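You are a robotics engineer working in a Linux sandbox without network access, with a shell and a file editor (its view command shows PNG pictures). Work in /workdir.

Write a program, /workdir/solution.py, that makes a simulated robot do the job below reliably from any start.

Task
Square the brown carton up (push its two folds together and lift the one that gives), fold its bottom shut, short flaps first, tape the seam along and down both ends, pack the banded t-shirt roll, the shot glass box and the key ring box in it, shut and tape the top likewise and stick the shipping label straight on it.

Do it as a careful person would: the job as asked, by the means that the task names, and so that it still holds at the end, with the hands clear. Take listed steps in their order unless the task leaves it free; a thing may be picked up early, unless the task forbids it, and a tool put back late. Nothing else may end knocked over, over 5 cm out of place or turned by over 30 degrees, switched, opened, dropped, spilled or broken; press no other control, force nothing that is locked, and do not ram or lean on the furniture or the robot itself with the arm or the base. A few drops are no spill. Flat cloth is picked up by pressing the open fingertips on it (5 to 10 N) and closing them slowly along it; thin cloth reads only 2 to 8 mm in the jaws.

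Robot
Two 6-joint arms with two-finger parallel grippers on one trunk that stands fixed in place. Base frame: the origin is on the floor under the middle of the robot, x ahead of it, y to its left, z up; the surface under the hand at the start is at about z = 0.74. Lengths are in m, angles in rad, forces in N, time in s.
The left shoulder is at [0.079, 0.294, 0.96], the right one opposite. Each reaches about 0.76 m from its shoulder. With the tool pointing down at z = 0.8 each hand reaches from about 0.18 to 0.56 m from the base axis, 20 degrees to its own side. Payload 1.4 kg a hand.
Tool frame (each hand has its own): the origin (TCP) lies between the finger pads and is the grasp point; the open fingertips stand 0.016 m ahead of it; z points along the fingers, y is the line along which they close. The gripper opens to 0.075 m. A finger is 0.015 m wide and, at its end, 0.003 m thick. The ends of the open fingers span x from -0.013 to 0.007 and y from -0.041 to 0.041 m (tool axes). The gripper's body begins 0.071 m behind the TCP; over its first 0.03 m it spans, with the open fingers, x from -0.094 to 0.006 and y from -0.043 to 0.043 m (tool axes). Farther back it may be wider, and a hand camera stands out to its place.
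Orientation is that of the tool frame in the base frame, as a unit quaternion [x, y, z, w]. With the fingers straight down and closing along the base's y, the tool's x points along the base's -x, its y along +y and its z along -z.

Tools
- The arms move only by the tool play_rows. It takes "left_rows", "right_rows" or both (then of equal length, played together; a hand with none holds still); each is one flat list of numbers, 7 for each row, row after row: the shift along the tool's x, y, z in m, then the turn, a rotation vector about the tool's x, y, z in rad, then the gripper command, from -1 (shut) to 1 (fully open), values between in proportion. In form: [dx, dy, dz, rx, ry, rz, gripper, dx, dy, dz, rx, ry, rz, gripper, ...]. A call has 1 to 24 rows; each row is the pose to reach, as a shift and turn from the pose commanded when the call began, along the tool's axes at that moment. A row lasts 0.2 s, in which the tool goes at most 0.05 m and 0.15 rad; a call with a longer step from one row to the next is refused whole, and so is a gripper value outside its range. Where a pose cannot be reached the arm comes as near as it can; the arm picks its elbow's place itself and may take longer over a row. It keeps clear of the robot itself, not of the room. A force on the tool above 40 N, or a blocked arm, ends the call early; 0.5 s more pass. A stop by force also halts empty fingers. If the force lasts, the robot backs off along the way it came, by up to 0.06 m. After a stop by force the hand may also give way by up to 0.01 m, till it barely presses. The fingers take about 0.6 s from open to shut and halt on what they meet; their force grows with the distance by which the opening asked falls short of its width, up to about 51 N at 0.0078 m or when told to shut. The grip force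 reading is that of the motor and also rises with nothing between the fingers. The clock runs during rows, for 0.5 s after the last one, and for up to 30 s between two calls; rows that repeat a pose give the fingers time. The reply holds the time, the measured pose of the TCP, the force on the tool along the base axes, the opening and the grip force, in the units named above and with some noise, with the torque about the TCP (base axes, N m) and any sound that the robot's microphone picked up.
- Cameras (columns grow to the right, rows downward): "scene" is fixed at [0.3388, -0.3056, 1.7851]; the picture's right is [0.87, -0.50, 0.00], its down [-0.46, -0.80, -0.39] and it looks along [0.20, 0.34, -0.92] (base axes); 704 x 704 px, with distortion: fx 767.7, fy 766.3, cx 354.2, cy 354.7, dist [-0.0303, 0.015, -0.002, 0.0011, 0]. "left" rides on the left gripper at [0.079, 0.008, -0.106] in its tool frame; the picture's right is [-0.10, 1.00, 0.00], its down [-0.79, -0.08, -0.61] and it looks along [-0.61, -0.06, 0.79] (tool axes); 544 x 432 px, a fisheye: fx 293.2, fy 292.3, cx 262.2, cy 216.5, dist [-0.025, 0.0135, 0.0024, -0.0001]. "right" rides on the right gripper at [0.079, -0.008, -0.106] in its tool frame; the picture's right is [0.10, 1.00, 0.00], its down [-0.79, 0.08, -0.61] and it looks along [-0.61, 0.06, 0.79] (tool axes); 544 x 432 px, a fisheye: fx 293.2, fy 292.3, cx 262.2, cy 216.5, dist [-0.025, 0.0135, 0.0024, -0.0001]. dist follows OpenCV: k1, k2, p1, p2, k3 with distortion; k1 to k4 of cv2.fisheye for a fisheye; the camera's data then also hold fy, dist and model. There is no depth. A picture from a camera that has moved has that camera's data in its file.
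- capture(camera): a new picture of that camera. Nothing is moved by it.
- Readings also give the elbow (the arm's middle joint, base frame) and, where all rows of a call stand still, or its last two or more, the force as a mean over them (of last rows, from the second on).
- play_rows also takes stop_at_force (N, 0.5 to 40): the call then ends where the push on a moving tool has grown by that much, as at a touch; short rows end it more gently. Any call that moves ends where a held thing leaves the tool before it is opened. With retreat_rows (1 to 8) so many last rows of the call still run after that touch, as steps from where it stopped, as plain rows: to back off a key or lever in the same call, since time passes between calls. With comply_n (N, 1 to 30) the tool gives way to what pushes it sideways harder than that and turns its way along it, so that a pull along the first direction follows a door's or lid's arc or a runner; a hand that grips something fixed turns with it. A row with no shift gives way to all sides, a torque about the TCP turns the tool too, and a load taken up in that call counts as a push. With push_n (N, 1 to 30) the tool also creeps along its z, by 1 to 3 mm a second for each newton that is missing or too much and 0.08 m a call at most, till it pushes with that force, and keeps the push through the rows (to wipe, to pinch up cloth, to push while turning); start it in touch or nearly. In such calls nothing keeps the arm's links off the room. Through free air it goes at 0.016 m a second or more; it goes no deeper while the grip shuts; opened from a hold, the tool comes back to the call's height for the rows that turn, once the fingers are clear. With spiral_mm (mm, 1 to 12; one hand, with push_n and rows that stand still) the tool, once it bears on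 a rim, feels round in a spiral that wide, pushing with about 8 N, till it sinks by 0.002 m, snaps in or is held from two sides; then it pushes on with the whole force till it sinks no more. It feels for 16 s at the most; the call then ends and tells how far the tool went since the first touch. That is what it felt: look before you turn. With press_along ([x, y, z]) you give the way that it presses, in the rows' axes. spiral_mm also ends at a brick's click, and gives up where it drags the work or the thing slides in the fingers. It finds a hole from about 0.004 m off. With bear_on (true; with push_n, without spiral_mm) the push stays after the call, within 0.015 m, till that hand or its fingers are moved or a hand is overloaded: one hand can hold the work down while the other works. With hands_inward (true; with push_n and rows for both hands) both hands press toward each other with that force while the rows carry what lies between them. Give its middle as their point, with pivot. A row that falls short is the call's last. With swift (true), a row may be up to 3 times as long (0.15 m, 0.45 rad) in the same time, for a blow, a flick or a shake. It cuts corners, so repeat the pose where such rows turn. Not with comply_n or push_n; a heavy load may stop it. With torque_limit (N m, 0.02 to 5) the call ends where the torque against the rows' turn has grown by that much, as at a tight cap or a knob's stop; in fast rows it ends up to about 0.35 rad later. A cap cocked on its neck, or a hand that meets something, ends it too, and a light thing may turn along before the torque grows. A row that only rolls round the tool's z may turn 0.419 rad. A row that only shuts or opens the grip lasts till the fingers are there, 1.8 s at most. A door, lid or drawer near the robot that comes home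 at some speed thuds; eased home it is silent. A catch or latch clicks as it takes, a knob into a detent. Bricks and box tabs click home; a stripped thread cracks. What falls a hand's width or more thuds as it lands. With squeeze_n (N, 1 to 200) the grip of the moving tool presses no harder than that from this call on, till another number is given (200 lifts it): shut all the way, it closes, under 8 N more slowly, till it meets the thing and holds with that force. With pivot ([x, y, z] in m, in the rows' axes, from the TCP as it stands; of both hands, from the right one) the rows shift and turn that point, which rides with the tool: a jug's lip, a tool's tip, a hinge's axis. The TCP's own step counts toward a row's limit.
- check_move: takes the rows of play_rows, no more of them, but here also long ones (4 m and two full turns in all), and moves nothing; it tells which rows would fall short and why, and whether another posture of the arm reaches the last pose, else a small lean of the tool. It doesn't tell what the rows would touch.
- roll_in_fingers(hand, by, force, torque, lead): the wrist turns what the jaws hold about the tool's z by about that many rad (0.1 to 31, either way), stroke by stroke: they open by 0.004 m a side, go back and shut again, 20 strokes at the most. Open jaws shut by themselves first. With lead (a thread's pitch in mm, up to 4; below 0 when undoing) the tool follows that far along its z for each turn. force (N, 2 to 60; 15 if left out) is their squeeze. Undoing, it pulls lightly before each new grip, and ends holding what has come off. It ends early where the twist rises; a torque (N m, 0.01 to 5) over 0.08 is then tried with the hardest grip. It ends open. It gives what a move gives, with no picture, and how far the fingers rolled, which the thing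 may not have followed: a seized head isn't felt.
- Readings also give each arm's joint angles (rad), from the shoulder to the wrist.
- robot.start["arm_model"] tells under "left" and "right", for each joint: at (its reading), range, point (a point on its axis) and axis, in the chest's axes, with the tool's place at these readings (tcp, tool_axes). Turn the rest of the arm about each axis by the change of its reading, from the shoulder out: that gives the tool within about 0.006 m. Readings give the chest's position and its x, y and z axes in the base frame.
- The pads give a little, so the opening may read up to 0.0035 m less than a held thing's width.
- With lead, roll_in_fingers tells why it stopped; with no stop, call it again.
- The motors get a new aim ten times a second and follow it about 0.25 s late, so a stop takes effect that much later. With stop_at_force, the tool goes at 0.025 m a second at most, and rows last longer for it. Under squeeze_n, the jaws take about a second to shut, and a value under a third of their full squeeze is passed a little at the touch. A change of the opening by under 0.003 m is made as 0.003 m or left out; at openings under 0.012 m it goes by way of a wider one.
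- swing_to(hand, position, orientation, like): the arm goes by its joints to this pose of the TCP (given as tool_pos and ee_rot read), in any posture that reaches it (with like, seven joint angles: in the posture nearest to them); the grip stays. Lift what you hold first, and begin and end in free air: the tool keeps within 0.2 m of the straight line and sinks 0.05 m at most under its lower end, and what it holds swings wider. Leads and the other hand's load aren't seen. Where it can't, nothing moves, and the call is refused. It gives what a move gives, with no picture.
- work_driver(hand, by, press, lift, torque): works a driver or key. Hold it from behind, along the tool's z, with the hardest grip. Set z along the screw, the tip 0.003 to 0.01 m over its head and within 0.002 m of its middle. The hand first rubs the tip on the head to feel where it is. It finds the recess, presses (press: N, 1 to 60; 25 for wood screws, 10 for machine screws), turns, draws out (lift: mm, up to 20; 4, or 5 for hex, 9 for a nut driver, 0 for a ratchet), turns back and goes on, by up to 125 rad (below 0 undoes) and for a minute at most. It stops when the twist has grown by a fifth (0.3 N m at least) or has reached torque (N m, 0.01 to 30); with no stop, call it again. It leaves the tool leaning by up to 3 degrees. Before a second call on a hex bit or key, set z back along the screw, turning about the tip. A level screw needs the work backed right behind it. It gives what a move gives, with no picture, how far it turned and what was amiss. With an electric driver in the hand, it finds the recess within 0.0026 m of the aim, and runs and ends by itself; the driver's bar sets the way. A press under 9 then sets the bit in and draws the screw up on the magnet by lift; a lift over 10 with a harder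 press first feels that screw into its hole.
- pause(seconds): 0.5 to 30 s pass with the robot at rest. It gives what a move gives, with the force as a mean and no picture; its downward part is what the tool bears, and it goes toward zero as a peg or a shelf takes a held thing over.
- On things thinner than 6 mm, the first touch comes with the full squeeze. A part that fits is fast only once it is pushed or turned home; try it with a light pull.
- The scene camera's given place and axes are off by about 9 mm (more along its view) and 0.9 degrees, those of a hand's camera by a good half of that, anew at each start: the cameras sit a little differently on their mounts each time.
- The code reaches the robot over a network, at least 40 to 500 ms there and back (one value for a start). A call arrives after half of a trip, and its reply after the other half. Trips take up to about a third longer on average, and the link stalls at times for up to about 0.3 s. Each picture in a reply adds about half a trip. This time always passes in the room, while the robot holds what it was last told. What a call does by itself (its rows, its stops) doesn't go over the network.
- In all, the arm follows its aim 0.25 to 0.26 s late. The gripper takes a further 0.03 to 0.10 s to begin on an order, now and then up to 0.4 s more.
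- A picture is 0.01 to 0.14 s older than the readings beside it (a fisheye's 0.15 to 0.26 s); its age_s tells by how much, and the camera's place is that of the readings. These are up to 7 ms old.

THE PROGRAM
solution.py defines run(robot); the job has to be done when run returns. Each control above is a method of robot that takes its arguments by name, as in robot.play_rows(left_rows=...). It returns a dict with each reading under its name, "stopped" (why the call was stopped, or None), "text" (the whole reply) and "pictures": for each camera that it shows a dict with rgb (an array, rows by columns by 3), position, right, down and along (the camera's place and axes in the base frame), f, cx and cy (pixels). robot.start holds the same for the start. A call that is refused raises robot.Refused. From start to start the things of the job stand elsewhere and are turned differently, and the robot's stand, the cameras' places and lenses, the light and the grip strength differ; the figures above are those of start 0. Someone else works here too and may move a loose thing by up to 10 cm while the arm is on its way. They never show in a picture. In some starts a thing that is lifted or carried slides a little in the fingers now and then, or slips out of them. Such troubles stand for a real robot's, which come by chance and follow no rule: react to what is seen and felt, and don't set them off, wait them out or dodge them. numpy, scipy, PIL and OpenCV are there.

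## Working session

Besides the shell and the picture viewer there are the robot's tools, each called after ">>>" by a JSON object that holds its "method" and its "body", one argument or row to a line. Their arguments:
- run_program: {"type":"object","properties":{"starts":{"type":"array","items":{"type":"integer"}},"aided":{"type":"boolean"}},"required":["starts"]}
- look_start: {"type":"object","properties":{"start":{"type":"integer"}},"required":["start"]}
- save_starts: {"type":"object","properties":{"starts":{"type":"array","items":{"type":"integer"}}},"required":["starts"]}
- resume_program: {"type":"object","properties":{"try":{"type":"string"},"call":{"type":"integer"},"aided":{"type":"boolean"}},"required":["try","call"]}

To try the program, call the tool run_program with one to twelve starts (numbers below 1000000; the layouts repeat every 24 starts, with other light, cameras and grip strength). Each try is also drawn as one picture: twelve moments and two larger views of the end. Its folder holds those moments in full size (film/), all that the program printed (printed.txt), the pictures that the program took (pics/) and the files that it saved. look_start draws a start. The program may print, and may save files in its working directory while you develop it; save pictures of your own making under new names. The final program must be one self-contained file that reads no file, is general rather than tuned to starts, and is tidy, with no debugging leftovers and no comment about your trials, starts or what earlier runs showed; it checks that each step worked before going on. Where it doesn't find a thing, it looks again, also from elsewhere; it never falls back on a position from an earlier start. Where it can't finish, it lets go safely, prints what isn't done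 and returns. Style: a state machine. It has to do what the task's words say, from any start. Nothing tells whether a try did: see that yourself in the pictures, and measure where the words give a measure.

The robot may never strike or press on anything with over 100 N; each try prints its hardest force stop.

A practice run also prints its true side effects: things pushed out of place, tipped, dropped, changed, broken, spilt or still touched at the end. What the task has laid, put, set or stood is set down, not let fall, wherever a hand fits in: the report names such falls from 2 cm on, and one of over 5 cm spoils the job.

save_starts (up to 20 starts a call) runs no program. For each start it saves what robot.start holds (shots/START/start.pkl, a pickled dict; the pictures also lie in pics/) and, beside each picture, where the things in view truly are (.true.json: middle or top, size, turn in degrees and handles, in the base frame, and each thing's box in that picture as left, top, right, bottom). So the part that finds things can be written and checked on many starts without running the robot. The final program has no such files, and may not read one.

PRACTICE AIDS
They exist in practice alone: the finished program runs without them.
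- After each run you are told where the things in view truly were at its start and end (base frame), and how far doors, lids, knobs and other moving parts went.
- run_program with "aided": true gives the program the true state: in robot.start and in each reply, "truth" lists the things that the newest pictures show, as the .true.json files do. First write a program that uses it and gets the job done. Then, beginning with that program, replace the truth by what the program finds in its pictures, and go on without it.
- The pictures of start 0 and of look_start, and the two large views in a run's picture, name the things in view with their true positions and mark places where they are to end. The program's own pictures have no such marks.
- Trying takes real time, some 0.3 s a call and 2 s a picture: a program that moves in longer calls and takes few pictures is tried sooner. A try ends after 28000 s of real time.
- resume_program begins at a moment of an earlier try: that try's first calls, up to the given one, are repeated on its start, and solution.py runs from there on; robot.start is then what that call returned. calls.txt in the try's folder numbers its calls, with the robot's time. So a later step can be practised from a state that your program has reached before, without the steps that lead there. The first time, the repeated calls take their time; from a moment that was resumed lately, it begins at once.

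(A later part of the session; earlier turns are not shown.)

```bash
cd /workdir; sed -n 1,330p src/8_job.py
```

```text
# ---------------------------------------------------------------------------------------------------- poses for steps

# Joint angles at which a hand's camera sees the table from many sides.
CALIBRATION_POSTURES = np.array([(-0.1, -0.8, 2.3, 0.7, 1.4, -1.3), (1.2, 0.6, 1.6, 1.0, 2.2, -1.2), (1.1, 0.6, 1.8, 0.7, 2.7, -0.7),
                                 (0.7, 0.4, 1.3, 1.0, 2.0, 1.0), (0.6, 0.6, 1.5, 0.8, 1.2, 1.4), (0.1, 0.0, 2.7, -0.6, 0.7, 1.1),
                                 (0.0, 0.5, 1.8, 1.2, 0.8, 1.5), (-0.5, 0.8, 1.4, 1.3, 0.8, 0.5)])
LATCH_SPOT, TAPE_SPOT = (0.37, 0.06, 73), (0.42, -0.01, 27)
FLAT_SPOTS = grid(np.arange(0.41, 0.48, 0.02), np.arange(-0.02, 0.121, 0.02), range(55, 91, 5))
CARTON_AREA = [box(level(x, y, TABLE, yaw), [-0.11, -0.08, 0], [0.11, 0.08, 0.2]) for x, y, yaw in (LATCH_SPOT, TAPE_SPOT, (0.36, 0.04, 5))]
OPENING_AREA = [box(level(0.43, 0.03, TABLE, 66), [-0.18, -0.125, 0], [0.18, 0.125, 0.02]), box(level(0.43, 0.03, TABLE, 66), [-0.28, -0.09, 0], [0, 0.02, 0.02])]
SPADE_JAWS, HOLD_JAWS = 0.05, 0.07
TAPE_GRIP = pose([0.045, 0, -0.004], axes_zx(-UP, X))

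# The carton's way while it is turned over: the place and yaw of the axis, the turn about it and the left hand's slope.
ROLL_WAY = np.array([(0.40, -0.03, 0.94, 20, 0, 10), (0.38, -0.03, 0.99, 16, 45, 3), (0.37, -0.01, 1.02, 12, 90, 3),
                     (0.39, 0.02, 0.98, 4, 135, -14), (0.37, 0.04, 0.91, 5, 180, -20), (0.36, 0.04, 0.835, 5, 180, -33)])


def top_grip(height, lean=0, flip=0, tilt=0):
    """The grip on a good from above, across its width, in the good's frame."""
    return pose([0, 0, height], rot(UP, flip) @ rot(X, tilt) @ rot(Y, lean) @ DOWN)


def packing_grip(good, flip):
    return top_grip(good.grip_height, 10, flip) @ pose([0.008, 0, 0])


def carry_grip(lean):
    """The grip on the gun's handle that reaches it wherever it lies, in the gun's frame."""
    return pose([0.03, 0, -0.004], axes_zx([sin(lean), 0, -cos(lean)], -X))


def crease_frame(carton):
    """The frame on the table under the crease that the right wall turns about: x to the far end, y to the left fold."""
    crease = apply(carton.frame, [-HALF_LONG + HALF_WIDE * sin(carton.shear), 0, 0])
    return level(crease[0], crease[1], TABLE, yaw_of(carton.frame) - 90)


def pin_pose(C, x, z):
    """The shut left fingers at the near edge of the lowest flap."""
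    return C @ tip([x, 0.125, z], axes_zx([0.42, 0, -1], Y))


def spade_pose(C, angle, radius):
    """The right hand's lower finger under the right wall, when that has risen by the angle."""
    place = [-0.003, -radius * cos(angle) - 0.002 * sin(angle), 0.001 + radius * sin(angle)]
    axes = axes_zx([0, 1.4, -1], -X)
    return C @ tip(place, axes, FINGERTIP - np.sign(axes[2, 1]) * SPADE_JAWS / 2 * Y)


def pinch_pose(flap, along, lean, flip, depth=0.062, askew=0):
    """The pinch on a flap's free edge."""
    return flap @ pose([along, 0, depth], rot(X, askew) @ axes_zy([sin(lean), 0, -cos(lean)], flip * Y))


def on_flap(carton, k, angle, along, radius=0.058, off=0.004):
    """The place just outside a flap that is folded in by the angle."""
    return apply(carton.flap(k, angle), [along, -off, radius])


def flap_push(carton, k, angle, force):
    """A push that folds a flap, kept steep so that it does not shove the carton away."""
    return force * (0.6 * cos(angle) * carton.hinge(k)[:3, 1] - UP)


def hold_pose(S, place, across, pitch):
    """The open right fingers astride the seam, in the frame S of the carton's top."""
    axes = axes_zx([cos(across) * cos(pitch), sin(across) * cos(pitch), -sin(pitch)], -heading(across))
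    return S @ tip(place, axes, FINGERTIP + 0.007 * X)


def gun_pose(S, s, z, slope, y=0.0):
    """The gun with its roller at (s, y, z) in the frame S of the carton's top and its handle raised by the slope toward +x."""
    x_axis, y_axis = -X * cos(slope) - UP * sin(slope), -X * sin(slope) + UP * cos(slope)
    return S @ tip([s, y, z], np.column_stack([x_axis, y_axis, np.cross(x_axis, y_axis)]), ROLLER)


def nip_pose(L, place, pitch, askew, flip, jaws=0.0):
    """The tip of the lower finger at a place in a label's frame, with the jaws one above the other."""
    return L @ tip(place, rot(Y, pitch) @ axes_zy(heading(askew), flip * UP), FINGERTIP - flip * jaws / 2 * Y)


# --------------------------------------------------------------------------------------------------------------- job

class Job(Bench):
    """The state machine. Each state looks at how things stand, does one step, checks it and names the next state."""

    TRIES = 4
    STEPS = ("square the carton up", "fold and tape the bottom", "pack the goods", "fold and tape the top",
             "put the tape gun back", "stick the label on")
    AFTER_SETBACK = {"square_up": "place_flat", "stand_up": "place_flat", "fold_short": "close", "latch": "close",
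                     "shut_long": "close", "tape": "close"}

    def __init__(self, robot):
        super().__init__(robot)
        self.state, self.steps_done, self.setbacks = "calibrate", 0, Counter()
        self.gun_home = self.gun_stand = None
        self.to_park, self.to_pack = list(GOODS), list(GOODS)

    def run(self):
        while self.state:
            try:
                self.step()
            except Trouble as trouble:
                print(f"{self.state}: {trouble}")
                for arm in self.arms:
                    with suppress(Trouble):
                        self.let_go(arm)
                key = (self.state, self.steps_done, len(self.to_park), len(self.to_pack))
                self.setbacks[key] += 1
                if self.setbacks[key] >= self.TRIES:
                    print("Not done: " + "; ".join(self.STEPS[self.steps_done:]))
                    return
                self.state = self.AFTER_SETBACK.get(self.state, self.state)

    def step(self):
        self.state = getattr(self, self.state)()

    def calibrate(self):
        """Works out how far the arms and cameras are off, from how the hands' cameras see the things on the table."""
        for arm in self.arms:
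            self.rest(arm, 55)
        scene, hand_views = self.eyes.scene(), []
        places = {name: T for name in LOOKS if (T := find_thing(scene, name)) is not None}
        if flat := find_flat(scene):
            places[CARTON] = level(*flat.frame[:3, 3], yaw_of(flat.frame))
        for arm in self.arms:
            for T in Links(arm.side).forward(CALIBRATION_POSTURES)[0]:
                self.travel(arm, T, 0.0, 0.015)
                arm.move(T, hold=1)
                view = self.eyes.hand(arm)
                hand_views.append((arm.side, arm.read, view))
            self.rest(arm, 55)
        marks, after = landmarks(scene, places), self.eyes.scene()
        unmoved = [(middle, look) for middle, look in marks if look.likeness(after, look.points + middle * [1, 1, 0]) > 0.85]
        if len(unmoved) < max(len(marks) - 2, 5):
            raise Trouble("the things have moved meanwhile")
        self.eyes.calibration = calibrated(scene, unmoved, hand_views)
        for arm in self.arms:
            arm.adopt(self.eyes.calibration.links[arm.side])
        return "survey"

    def survey(self):
        """Finds all things, maps the clutter and picks a place for the tape gun beside the work."""
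        for arm in self.arms:
            self.rest(arm, 55)
        table, view = grid(np.linspace(0.22, 0.72, 11), np.linspace(-0.42, 0.52, 19), [TABLE + 0.02]), self.eyes.scene()
        carton, places = find_flat(view) or self.search(CARTON, find_flat, table[np.abs(table[:, 1] - 0.05) < 0.2]), {}
        for name in LOOKS:
            places[name] = find_thing(view, name)
            if places[name] is None:
                side = 1 if name == GUN or (name in GOODS and GOODS[name].hand == "left") else -1
                places[name] = self.search(name, lambda other: find_thing(other, name), table[side * table[:, 1] > 0])
        self.carton, self.places, self.gun_home = carton, places, places[GUN]
        self.clutter = clutter_map([view, *(self.peer(arm, np.array([0.3, 0.36 * arm.side, TABLE])) for arm in self.arms)], self.room().boxes)
        grips = [[TAPE_GRIP], [carry_grip(lean) for lean in (15, 25, 35)]]
        spots = grid(np.arange(0.34, 0.59, 0.015), np.arange(0.15, 0.37, 0.015), np.arange(50, 101, 10))
        self.gun_stand = self.free_spot(GUN, spots, level(0.47, 0.26, GUN_HEIGHT, 70), self.left, grips, Room(CARTON_AREA, self.clutter))
        return "park"

    def park(self):
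        """Moves the next good out of the area that the carton and the gun need."""
        if not self.to_park:
            return "place_flat"
        name = self.to_park[0]
        good = GOODS[name]
        arm, tool, packing = getattr(self, good.hand), hand_balls(jaws_for(name)), [packing_grip(good, flip) for flip in (0, 180)]
        room = Room(self.room(name).boxes + CARTON_AREA + OPENING_AREA + thing_boxes(GUN, self.gun_stand), self.clutter)

        def grip_for(place):
            def poses(*option):
                return [backed(place @ top_grip(good.grip_height, *option), back) for back in (0, 0.065)]

            options = itertools.product(range(-60, 61, 10), (0, 180), (0, -10, 10))
            return top_grip(good.grip_height, *choose(arm, poses, options, self.room(name), tool,
                                                      lambda lean, flip, tilt: 0.004 * abs(lean) + 0.012 * abs(tilt)))

        place = self.find(name)
        packable = max(ease(arm, [place @ grip, raised(place @ grip, 0.07)], room, tool) for grip in packing) > 0.15
        if not packable or room.distances(box_points(thing_boxes(name, place)[0], 4)).min() < 0.025:
            grip = self.pick_up(name, arm, grip_for)
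            spots = grid(np.arange(0.24, 0.62, 0.02), arm.side * np.arange(0.18, 0.6, 0.02), np.arange(-180, 180, 15))
            liked = level(0.27, arm.side * 0.32, TABLE, 0 if grip[0, 0] < 0 else 180)
            self.set_down(arm, self.free_spot(name, spots, liked, arm, [[grip], packing], room))
        self.to_park.pop(0)
        return "park"

    def opening_room(self, flat):
        """How much room the hands and the walls have if the flat carton is opened where it is (1 for a comfortable amount)."""
        room, C = self.room(CARTON), crease_frame(flat)
        pins = [pin_pose(C, -0.143, z) for z in (0.03, -0.012)]
        spades = [spade_pose(C, 0, 0.175), spade_pose(C, 140, 0.128)]
        hand = room.clearances(self.right, self.right.solve(spades[0])[0], hand_balls(SPADE_JAWS))[1 + len(STAND):].min()
        walls = np.vstack([box_points(flat.boxes()[0], 8), apply(C, grid(np.linspace(-0.125, 0.125, 8), [0.26], [0.05]))])
        return min(self.left.reach(pins).min() / 0.2, self.right.reach(spades).min() / 0.2, hand / 0.02 + 0.5, room.distances(walls).min() / 0.025)

    def slide_flat(self, goal):
        """One stroke of two pressing fingertips that takes the flat carton toward a goal, by 50 degrees at most."""
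        yaw = yaw_of(self.carton.frame)
        turn = wrapped(yaw_of(goal) - yaw)
        stroke = turn / np.ceil(max(abs(turn), 1) / 50)
        start, end = level(*self.carton.frame[:2, 3], TABLE, yaw), level(*goal[:2, 3], TABLE, yaw + stroke)
        room, outline = self.room(CARTON), grid(np.linspace(-0.18, 0.18, 9), np.linspace(-0.125, 0.125, 7), [0.005])

        def way_by(dx, dy, late):
            middle = level(*(start[:2, 3] + end[:2, 3]) / 2 + [dx, dy], TABLE, yaw + late * stroke)
            last = end if stroke == turn else moved(end, [dx, dy, 0])
            return [blend(A, B, t) for A, B in ((start, middle), (middle, last)) for t in (0.34, 0.67, 1)]

        def cost(option):
            points = np.array([apply(T, outline) for T in way_by(*option)])
            clear = np.minimum(room.distances(points).min((1, 2)), points[..., 0].min(1) - 0.165)
            return np.hypot(*option[:2]) + 0.02 * abs(option[2] - 0.5) + 5 * np.maximum(0.012 - clear, 0).sum()

        way = way_by(*min(itertools.product((0, -0.02, 0.02, 0.04), np.arange(-0.06, 0.061, 0.02), (0.5, 0.1, 0.9)), key=cost))

        def finger_way(arm):
            spot = rot(UP, 90 - yaw - stroke / 2) @ [arm.side * 0.105, 0, 0]

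            def poses(lean):
                return [tip(apply(T, spot), axes_zx([sin(lean), -0.25 * arm.side, -cos(lean)], -X)) for T in (start, *way)]

            return poses(*choose(arm, poses, grid(range(-10, 41, 5)), room, hand_balls(0), lambda lean: 0.004 * abs(lean)))

        fingers = {arm: finger_way(arm) for arm in self.arms}
        for arm, poses in fingers.items():
            self.travel(arm, raised(poses[0], 0.045), 0.0)
        self.rig.go({arm: raised(poses[0], 0.006) for arm, poses in fingers.items()}, step=0.012, hold=1, push=dict.fromkeys(self.arms, -5 * UP))
        self.rig.go({arm: [raised(T, arm.at[2, 3] - T[2, 3]) for T in poses[1:]] for arm, poses in fingers.items()}, step=0.012, hold=1,
                    push={arm: 2 * unit(np.diff(np.array(poses)[:, :3, 3], axis=0) + 1e-6) - 5 * UP for arm, poses in fingers.items()})
        self.rig.go({arm: [arm.at, raised(arm.at, 0.045)] for arm in self.arms}, step=0.02, push=dict.fromkeys(self.arms, ORIGIN))
        self.carton = lying(*way[-1][:2, 3], yaw_of(way[-1]), FLAT_SHEAR)

    def place_flat(self):
        """Slides the flat carton to where it can be opened, with its bottom end toward the robot."""
        for _ in range(8):
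            carton = self.find_carton()
            if carton.standing:
                return "fetch_gun"
            if carton.shear < 15:
                return "stand_up"
            flats = [lying(*spot, FLAT_SHEAR) for spot in FLAT_SPOTS]
            rooms = np.minimum([self.opening_room(flat) for flat in flats], 1.3)
            note("opening room", self.opening_room(carton), rooms.max())
            if carton.shear < 70 or (self.opening_room(carton) > min(rooms.max() - 0.35, 0.8) and 53 < yaw_of(carton.frame) < 92):
                return "square_up"
            self.slide_flat(flats[np.argmax(rooms - [np.dot(apart(flat.frame, carton.frame), (1, 0.003)) for flat in flats])].frame)
        raise Trouble("the flat carton does not follow the fingers")

    def square_up(self):
        """Pins the lowest flap, then pushes the right fold toward the left one while lifting it, well past square."""
        left, right, C = self.left, self.right, crease_frame(self.carton)
        self.travel(left, pin_pose(C, -0.143, 0.03), 0.0)
        self.travel(right, raised(spade_pose(C, 0, 0.175), 0.03), SPADE_JAWS, 0.015)
        feel = {left: pin_pose(C, -0.143, 0), right: spade_pose(C, 0, 0.175)}
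        self.rig.go({arm: raised(T, -0.003) for arm, T in feel.items()}, step=0.01, hold=2, push=dict.fromkeys(self.arms, -6 * UP))
        floor = {arm: arm.at[2, 3] - T[2, 3] for arm, T in feel.items()}
        hover = pin_pose(C, -0.143, floor[left] + 0.0065)
        self.rig.go({left: [raised(hover, 0.003), hover], right: raised(feel[right], floor[right])}, push={left: ORIGIN, right: -2 * UP})
        left.settle(hover, 2)
        left.move(moved(left.goal, 0.027 * C[:3, 0]), step=0.005, hold=1)
        left.move(pin_pose(C, -0.116, floor[left] + 0.003), 1.5 * C[:3, 0] - 15 * UP, hold=2)
        note("ledge", left.at[2, 3] - feel[left][2, 3] - floor[left], list(floor.values()), apply(inv(C) @ left.at, FINGERTIP))

        def spade(angle, radius):
            return raised(spade_pose(C, angle, radius), floor[right] * max(cos(angle), 0))

        right.move(spade(0, 0.136), step=0.005)
        check("spade")
        right.move([spade(a, max(0.136 - 0.0004 * a, 0.128)) for a in (*range(2, 22, 2), *range(24, 144, 4))], ORIGIN, hold=4)
        check("over")
        right.move([spade(a, 0.133) for a in range(135, 44, -10)])
        left.move([left.at, raised(backed(left.at, 0.03), 0.005)], ORIGIN, step=0.015)
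        self.carton = lying(*apply(C, [0, HALF_LONG, 0])[:2], yaw_of(C) + 90, 4.0)
        if abs(self.find_carton().shear) > 15:
            raise Trouble("the carton has not stayed square")
        return "stand_up"

    def stand_up(self):
        """Takes the tube by its upper bottom flap and stands it up, bottom upward."""
        right, carton = self.right, self.carton
        goal = carton.at(level(*LATCH_SPOT[:2], TABLE + 0.125, LATCH_SPOT[2]))

        def way(along, lean, flip, askew):
            poses = []
            for t, lift in ((0, 0), (0, 0.06), (0.25, 0.075), (0.5, 0.075), (0.75, 0.06), (1, 0.03), (1, 0)):
                flap = carton.at(raised(blend(carton.frame, goal.frame, t), lift)).flap(3, 0)
                poses.append(pinch_pose(flap, along, lean, flip, 0.054, askew + t * (5 - askew)))
            return [backed(poses[0], 0.055), *poses, backed(poses[-1], 0.05)]

        options = itertools.product(np.arange(-0.025, 0.051, 0.0125), range(20, 51, 5), (1, -1), (10, 14, 18, 22))
        best = choose(right, way, options, self.room(CARTON), hand_balls(0.02),
                      lambda along, lean, flip, askew: 2 * abs(along) + 0.002 * lean + 0.012 * askew)
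        note("stand", best)
        before, grip, *lifted, down, after = way(*best)
        self.rest(self.left)
        self.travel(right, before, 0.06, 0.015)
        right.move(grip, step=0.015)
        if right.grip(0) < 0.0012:
            raise Trouble("the flap is not in the jaws")
        right.move(lifted, step=0.025, turn=5)
        right.move(down, step=0.01, hold=1)
        right.grip(0.04)
        right.move(after)
        self.carton = goal
        if not self.find_carton().standing:
            raise Trouble("the carton does not stand")
        self.steps_done = 1
        return "fetch_gun"

    def move_gun(self, goal):
        def grip_for(place):
            def poses(lean):
                return [T for P in (place @ carry_grip(lean), goal @ carry_grip(lean)) for T in (P, backed(P, 0.065), raised(P, 0.06))]

            return carry_grip(*choose(self.left, poses, grid(range(0, 61, 5)), self.room(GUN), hand_balls(0.03)))

        self.find(GUN)
        self.pick_up(GUN, self.left, grip_for)
        self.set_down(self.left, goal)

    def fetch_gun(self):
        """Lays the tape gun where the left hand can take it the way that taping needs."""
        self.move_gun(self.gun_stand)
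        return "close"

    def close(self):
        """Looks how far the flaps at the upper end are folded."""
        short = min(self.find_carton().flaps[k] for k in SHORT_FLAPS)
        return "fold_short" if short < 40 else "latch" if short < 75 else "shut_long"
```

```bash
cd /workdir; sed -n 331,650p src/8_job.py
```

```text
    def at_spot(self, spot):
        return near(self.carton.frame, level(spot[0], spot[1], self.carton.frame[2, 3], spot[2]), 0.02, 7)

    def fold(self, arm, k, spot, angle=None):
        """Pinches a flap, slides the carton by it to a spot, and breaks its crease by bending it to the angle."""
        here = self.carton
        there = here if self.at_spot(spot) else here.at(level(spot[0], spot[1], here.frame[2, 3], spot[2]))
        now = here.flaps[k]
        last = now if angle is None else angle

        def poses(*option):
            first, *later = (pinch_pose(flap, *option) for flap in (here.flap(k), there.flap(k), there.flap(k, last)))
            return [backed(first, 0.045), first, *later]

        span = 0.08 if k in LONG_FLAPS else 0.03
        options = [o for o in itertools.product(np.linspace(-span, span, 5), range(-50, 51, 10), (1, -1)) if arm.reach(poses(*o)[:2]).min() > 0.08]
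        if not options:
            raise Trouble(f"the {arm.name} hand cannot reach the flap")
        room = Room(self.room(CARTON).boxes + there.boxes(k), self.clutter)
        grip = choose(arm, lambda *o: poses(*o)[2:], options, room, hand_balls(0.004), lambda along, lean, flip: 0.001 * abs(lean) + 0.5 * abs(along))
        note("fold", arm.name, k, grip)
        self.rest(arm.other)
        self.travel(arm, poses(*grip)[0], 0.05, 0.015)
        arm.move(poses(*grip)[1], step=0.02)
        if arm.grip(0) < 0.0012:
            raise Trouble("the flap is not in the jaws")
        if there is not here:
            way = [raised(pinch_pose(here.at(blend(here.frame, there.frame, t)).flap(k), *grip), 0.004) for t in (0.25, 0.5, 0.75, 1)]
            arm.move(way, step=0.02, turn=4.5)
            arm.settle(way[-1])
            self.carton = there
        if angle is not None:
            arm.move([pinch_pose(there.flap(k, a), *grip) for a in np.linspace(now, angle, 9)[1:]], hold=2)
            last = max(now, angle / 2)
            arm.move([pinch_pose(there.flap(k, a), *grip) for a in np.linspace(angle, last, 4)[1:]])
        arm.grip(0.04)
        arm.move(backed(pinch_pose(there.flap(k, last), *grip), 0.05))
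        self.carton = there.folded(k, last)
        self.find_carton()

    def fold_short(self):
        """Breaks the creases of the short flaps and sweeps both in past square, so that they stay half shut."""
        for k in SHORT_FLAPS:
            if self.carton.flaps[k] < 15:
                self.fold(self.left, k, LATCH_SPOT, 50)
        if not self.at_spot(LATCH_SPOT):
            self.fold(self.right, 3, LATCH_SPOT)
        carton = self.carton
        if min(carton.flaps[k] for k in SHORT_FLAPS) < 12:
            raise Trouble("a short flap's crease has not given")

        def fingers(arm, angles):
            s, k = arm.side, 0 if arm is self.left else 2
            axes = [rot(X, -7.5 - 2.5 * s) @ axes_zx([-s * sin(22 - 0.07 * a), 0, -cos(22 - 0.07 * a)], Y) for a in angles]
            return [tip(on_flap(carton, k, a, 0.025 * s), carton.frame[:3, :3] @ R) for a, R in zip(angles, axes)]

        for arm in self.arms:
            self.travel(arm, fingers(arm, [5])[0], 0.0, 0.012)
        self.rig.go({arm: fingers(arm, range(10, 106, 5)) for arm in self.arms}, hold=2)
        check("swept")
        self.rig.go({arm: fingers(arm, range(95, 34, -10)) for arm in self.arms})
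        self.carton = carton.folded(0, 53).folded(2, 53)
        if min(self.find_carton().flaps[k] for k in SHORT_FLAPS) < 40:
            raise Trouble("a short flap has sprung back")
        return "latch"

    def latch(self):
        """Holds both short flaps down with the left fingers while the first long flap is folded over their edges."""
        left, right, carton, F = self.left, self.right, self.carton, self.carton.frame

        def skid(height):
            return F @ tip([-0.058, -0.028, 0.047 + height], axes_zx([-cos(47), 0, -sin(47)], UP), FINGERTIP - 0.013 * X)

        def pinch(angle):
            return pinch_pose(carton.flap(1, angle), 0.085, -68, -1)

        def finger(angle):
            return tip(on_flap(carton, 1, angle, -0.04), F[:3, :3] @ axes_zx([-0.5, -0.6, -1], Y))

        self.rest(right)
        self.travel(left, skid(0.06), 0.0, 0.012)
        left.load = Load(point=np.array([-0.05, 0, -0.025]))
        left.move([skid(0.04), skid(0.02), skid(-0.008)], [ORIGIN, -3 * UP, -5 * UP], step=0.008)
        self.carton = carton.folded(0, 90).folded(2, 90)
        check("skid")
        now = carton.flaps[1]
        self.travel(right, raised(backed(pinch(now), 0.01), 0.035), 0.05, 0.012)
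        right.move(pinch(now), step=0.02)
        if right.grip(0) < 0.0012:
            raise Trouble("the flap is not in the jaws")
        right.move([pinch(a) for a in np.linspace(now, 50, 9)[1:]], hold=2)
        self.carton = self.carton.folded(1, 50)
        check("bent")
        left.move(skid(0.075), ORIGIN, step=0.02)
        left.load = Load()
        self.travel(left, finger(25), 0.0, 0.012)
        left.move(finger(50), flap_push(carton, 1, 50, 2), step=0.01)
        right.grip(0.03)
        right.move(backed(pinch(50), 0.04), step=0.02)
        steps = ((60, 3), (70, 4), (80, 5.5), (90, 7))
        left.move([finger(a) for a, _ in steps], [flap_push(carton, 1, *step) for step in steps], step=0.008, hold=2)
        check("pressed")
        left.move([finger(a) for a in (80, 60, 40, 25)], ORIGIN)
        self.carton = self.carton.folded(1, 40).folded(0, 86).folded(2, 86)
        if min(self.find_carton().flaps[k] for k in SHORT_FLAPS) < 75:
            raise Trouble("a short flap has not stayed under the long one")
        return "shut_long"

    def shut_long(self):
        """Folds both long flaps down and holds them with the right fingers astride the seam."""
        self.find(GUN)
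        if self.find_carton().flaps[3] < 12:
            self.fold(self.right, 3, TAPE_SPOT, 50)
        if not self.at_spot(TAPE_SPOT):
            self.fold(self.right, 3, TAPE_SPOT)
        left, right, carton, F = self.left, self.right, self.carton, self.carton.frame

        def finger(angle):
            return tip(on_flap(carton, 1, angle, 0.055, 0.06), F[:3, :3] @ axes_zx([0.4, -0.9, -1], Y))

        def fork(angle):
            return hold_pose(F, apply(inv(F), on_flap(carton, 3, angle, 0.067, 0.056)) + heading(145) * HOLD_JAWS / 2, 55, 47)

        self.rest(right)
        self.travel(left, moved(finger(carton.flaps[1] - 15), 0.01 * F[:3, 1]), 0.0, 0.015)
        self.travel(right, raised(fork(carton.flaps[3] - 10), 0.04), HOLD_JAWS, 0.015)
        steps = ((40, 0), (50, 1), (60, 2), (70, 3.5), (80, 5), (90, 7))
        left.move([finger(a) for a, _ in steps], [flap_push(carton, 1, *step) for step in steps], step=0.008)
        steps = ((20, 0), (30, 1), (40, 2), (50, 3), (60, 3.5), (70, 4), (80, 5), (90, 7))
        right.move([fork(a) for a, _ in steps], [flap_push(carton, 3, *step) for step in steps], step=0.008)
        self.rig.go({}, push={left: ORIGIN, right: -14 * UP})
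        left.move(raised(finger(85), 0.05))
        self.carton = replace(carton, flaps=(90.0,) * 4)
        if min(self.find_carton([left]).flaps[k] for k in LONG_FLAPS) < 75:
            raise Trouble("a long flap is not down")
        return "tape"

    def tape(self):
        """Lays one strip up the near end, along the seam and down the far end."""
        left, right, S = self.left, self.right, raised(self.carton.frame, HALF_HIGH)
        grip, along = self.pick_up(GUN, left, lambda place: TAPE_GRIP, [left]), S[:3, 0]

        def gun(s, z, slope, y=0.0):
            return gun_pose(S, s, z, slope, y) @ grip

        def roller():
            return apply(inv(S) @ left.at @ inv(grip), ROLLER)

        self.travel(left, gun(-0.03, 0.045, 85, 0.11))
        grip = gun_grip(self.eyes.scene(), left.at, grip)
        left.move(gun(-0.075, 0.035, 94, 0.052), step=0.02)
        left.move(gun(-0.075, 0.006, 94, 0.052), -4 * UP, step=0.006, hold=2)
        top = roller()[2] - ROLLER_RADIUS
        note("top", top)
        left.move([gun(-0.08, top + 0.035, 94, 0.05), gun(-0.15, top + 0.035, 94, 0.01), gun(-0.15, top - 0.042, 94)], ORIGIN, step=0.02)
        self.rig.sounds.clear()
        left.move(gun(-0.11, top - 0.042, 94), 4 * along, step=0.006, hold=2)
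        check("wall", S)
        left.move(gun(roller()[0], top - 0.015, 94), 5 * along + 1.5 * UP, step=0.006)
        wall, angles = roller()[0], (0, 22, 45, 68, 90)
        way = [gun(wall + ROLLER_RADIUS * (1 - cos(a)), top + ROLLER_RADIUS * sin(a), 94) for a in angles]
        pushes = [4 * (cos(a) * along - sin(a) * UP) + 1.5 * (sin(a) * along + cos(a) * UP) for a in angles]
        left.move(way + [gun(wall + 0.03, top + ROLLER_RADIUS, 96)], pushes + [-5.5 * UP], step=0.005)
        z = roller()[2]
        left.move(gun(wall + 0.055, z, 98), step=0.008)
        check("top", S)
        if self.rig.sounds.count("rip") < 2:
            raise Trouble("the tape has not taken hold")
        right.move([right.goal, raised(right.goal, 0.03)], ORIGIN, step=0.02)
        self.travel(right, hold_pose(S, [-0.07, -0.10, 0.03], 55, 45), margin=0.012)
        left.move([gun(0.0, z, 90), gun(0.06, z + 0.006, 50)], step=0.01, turn=3.5)
        check("mid", S)
        hold = hold_pose(S, [-0.055, -0.005, 0], 45, 55)
        self.travel(right, raised(hold, 0.025), margin=0.012)
        right.move(hold, -14 * UP, step=0.01)
        left.move(gun(wall + 0.195, z + 0.008, 42), step=0.01, turn=3.5)
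        z = roller()[2]
        for s in wall + np.arange(0.2, 0.28, 0.005):
            left.move(gun(s, z, 42))
            if roller()[2] < z - 0.005:
                break
        note("far edge", s - wall)
        left.move(gun(roller()[0], z - 0.025, 42), -5 * along, step=0.005)
        wall = roller()[0]
        left.move(gun(wall, z - 0.012, 42), step=0.005)
        left.move([gun(wall, z - 0.03, 42), gun(wall, z - 0.054, 42)], -5 * along - 1.5 * UP, step=0.006)
        check("down", S)
        z = roller()[2]
        left.move([gun(wall + 0.01, z, 45), gun(wall + 0.05, z + 0.01, 55), gun(wall + 0.05, 0.06, 60)], ORIGIN, step=0.012)
        note("sounds", Counter(self.rig.sounds))
        right.move([right.goal, raised(right.goal, 0.04)], ORIGIN, step=0.02)
        self.set_down(left, self.gun_stand)
        if min(self.find_carton().flaps) < 80:
            raise Trouble("the tape does not hold the flaps")
        self.steps_done += 1
        return "turn_over" if self.to_pack else "return_gun"

    def turn_over(self):
        """Clamps the carton between both hands above its middle and rolls it over onto its taped bottom."""
        F = self.carton.frame

        def fingers(arm, stop, out=0.0):
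            x, y, z, yaw, turn, slope = stop
            axes = rot(Y, turn - 7) @ axes_zy([0, -cos(slope), -sin(slope)], X) if arm is self.left else axes_zx([0.23, 0.82, -0.52], -X)
            return level(x, y, z, yaw) @ tip([0, arm.side * (HALF_WIDE + BOARD / 2 + out), 0], axes, FINGERTIP - 0.003 * X)

        def press(arm, stop):
            return -12 * arm.side * heading(stop[3] + 90) + 0.6 * UP

        first = np.array([*F[:2, 3], F[2, 3] - 0.042, yaw_of(F), 0, 30])
        stops = np.vstack([first, ROLL_WAY])
        stops = [a + t * (b - a) for a, b in zip(stops, stops[1:]) for t in (0.25, 0.5, 0.75, 1)]
        for arm, jaws in zip(self.arms, (0.06, 0.0)):
            self.travel(arm, fingers(arm, first, 0.03), jaws)
        self.rig.go({arm: fingers(arm, first) for arm in self.arms}, step=0.01)
        self.rig.go({}, hold=2, push={arm: press(arm, first) for arm in self.arms})
        self.rig.go({arm: [fingers(arm, stop) for stop in stops] for arm in self.arms}, step=0.015, turn=5.7,
                    push={arm: [press(arm, stop) for stop in stops] for arm in self.arms})
        check("rolled")
        self.rig.go({}, push=dict.fromkeys(self.arms, ORIGIN))
        self.rig.go({arm: fingers(arm, stops[-1], 0.03) for arm in self.arms}, step=0.015)
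        self.carton = self.carton.reversed().at(level(0.355, 0.04, TABLE + HALF_HIGH, 5))
        self.find_carton()
        return "pack"

    def pack(self):
        """Lays the roll along the left wall and stacks the two boxes along the right one."""
        if not self.to_pack:
            self.steps_done = 3
            return "close"
        name = self.to_pack[0]
        good = GOODS[name]
        arm = getattr(self, good.hand)
        self.find(name)
        inside = level(*self.find_carton().frame[:2, 3], TABLE + 2 * BOARD, yaw_of(self.carton.frame))

        def grip_for(place):
            return max((packing_grip(good, flip) for flip in (0, 180)), key=lambda grip: arm.reach([place @ grip, raised(place @ grip, 0.07)]).min())

        self.rest(arm.other)
        self.pick_up(name, arm, grip_for)
        low = sum(other.size[2] for n, other in GOODS.items() if n not in self.to_pack and other.hand == good.hand) + good.grip_height + 0.003
        stops = ((0, 0, 0.225, -10, 15), (-0.02, 0.5, 0.13, 5, good.lean), (-0.025, 0.7, 0.09, 10, good.lean),
                 (-0.005, 0.85, 0.06, 10, good.lean), (-0.01, 1, 0, 10, good.lean))

        def way_in(steeper):
            return [inside @ pose([x, -arm.side * share * good.side, max(z, low)], rot(X, -arm.side * lean) @ rot(Y, pitch - steeper * (z > 0)) @ DOWN)
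                    for x, share, z, pitch, lean in stops]

        way = way_in(*choose(arm, way_in, grid((0, 4, 8)), self.room(CARTON), hand_balls(0), lambda steeper: 0.02 * steeper))
        self.travel(arm, way[0], margin=0.015)
        arm.move(way[1:4], step=0.015)
        arm.move(way[4], step=0.01, hold=1)
        arm.load = Load()
        arm.grip(arm.opening + 0.012)
        arm.held = None
        self.to_pack.pop(0)
        arm.move(way[3::-1], step=0.02)
        return "pack"

    def return_gun(self):
        self.move_gun(self.gun_home)
        self.steps_done = 5
        return "label"

    def label(self):
        """Peels the label off by its free end, lays it on the carton far end first, and wipes it down."""
        left, right, L = self.left, self.right, self.find(LABEL)
        S = goal = raised(self.find_carton().frame, HALF_HIGH) @ pose([0, 0.022, 0])
        end, free = [-LABEL_LENGTH / 2 + 0.017, 0, 0], LABEL_LENGTH - 0.017

        def lay(slope, askew, flip, jaws=0.0):
            chord = free - 0.002 * slope / 40
            return nip_pose(goal, [LABEL_LENGTH / 2 - chord * cos(slope), 0, chord * sin(slope)], 24, askew, flip, jaws)

        def poses(pitch, *hold):
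            return [backed(nip_pose(L, end, pitch, *hold), 0.04), nip_pose(L, end, pitch, *hold), lay(40, *hold), moved(lay(4, *hold), -0.04 * goal[:3, 0])]

        def wiper(s, y, z=0.0):
            return S @ tip([s, y, z], axes_zx([-0.1, -0.7, -1], Y))

        options = itertools.product(range(20, 51, 5), range(-30, 41, 10), (1, -1))
        pitch, *hold = choose(right, poses, options, self.room(LABEL, CARTON), hand_balls(0.04), lambda pitch, askew, _: 0.008 * abs(pitch - 25) + 0.004 * abs(askew))
        note("label", pitch, hold)
        nip, flip = nip_pose(L, end, pitch, *hold), hold[1]
        self.travel(right, backed(nip, 0.04), 0.04, 0.015)
        right.move(nip, step=0.01, hold=1)
        right.grip(0)
        right.move([moved(nip, L[:3, :3] @ shift) for shift in ([-0.003, 0, 0.025], [-0.01, 0, 0.06], [-0.03, 0, 0.12])], step=0.012)
        right.load = Load(np.array([[0, -flip * 0.005, 0.05, 0.035], [0, -flip * 0.02, 0.09, 0.035]]))
        self.travel(right, raised(lay(40, *hold), 0.025), margin=0.015)
        right.load = Load()
        self.clear_view(apply(goal, grid((-0.05, 0.05), (-0.04, 0.04), (0.03,))), [left])
        goal = inv(label_error(self.eyes.scene(), goal, right.at)) @ goal
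        self.eyes.hand(right)
        right.move(raised(lay(40, *hold), 0.015), step=0.015)
        right.move([raised(lay(40, *hold), -0.003)] + [lay(slope, *hold) for slope in (30, 20, 12, 4)], step=0.007)
        self.travel(left, wiper(0.02, 0, 0.03), 0.04, 0.015)
        left.move(wiper(0.02, 0), -6 * UP, step=0.01, hold=2)
        right.jaws = 0.012
        right.move(lay(4, *hold, 0.012), hold=3)
        out = moved(lay(4, *hold, 0.012), -0.04 * goal[:3, 0])
        right.move([out, raised(out, 0.03)], step=0.008)
        self.rest(right, 20)
        for y in (0, -0.024, 0.024):
            left.move([raised(left.goal, 0.012), wiper(0, y, 0.012)], ORIGIN, step=0.02)
            left.move([wiper(0, y), wiper(0.03, y), wiper(-0.033, y)], -6 * UP, step=0.01)
        left.move(raised(left.goal, 0.04), ORIGIN, step=0.02)
        self.rest(left, 20)
        check("label")
        self.steps_done = 6
        return None


def run(robot):
    Job(robot).run()
```

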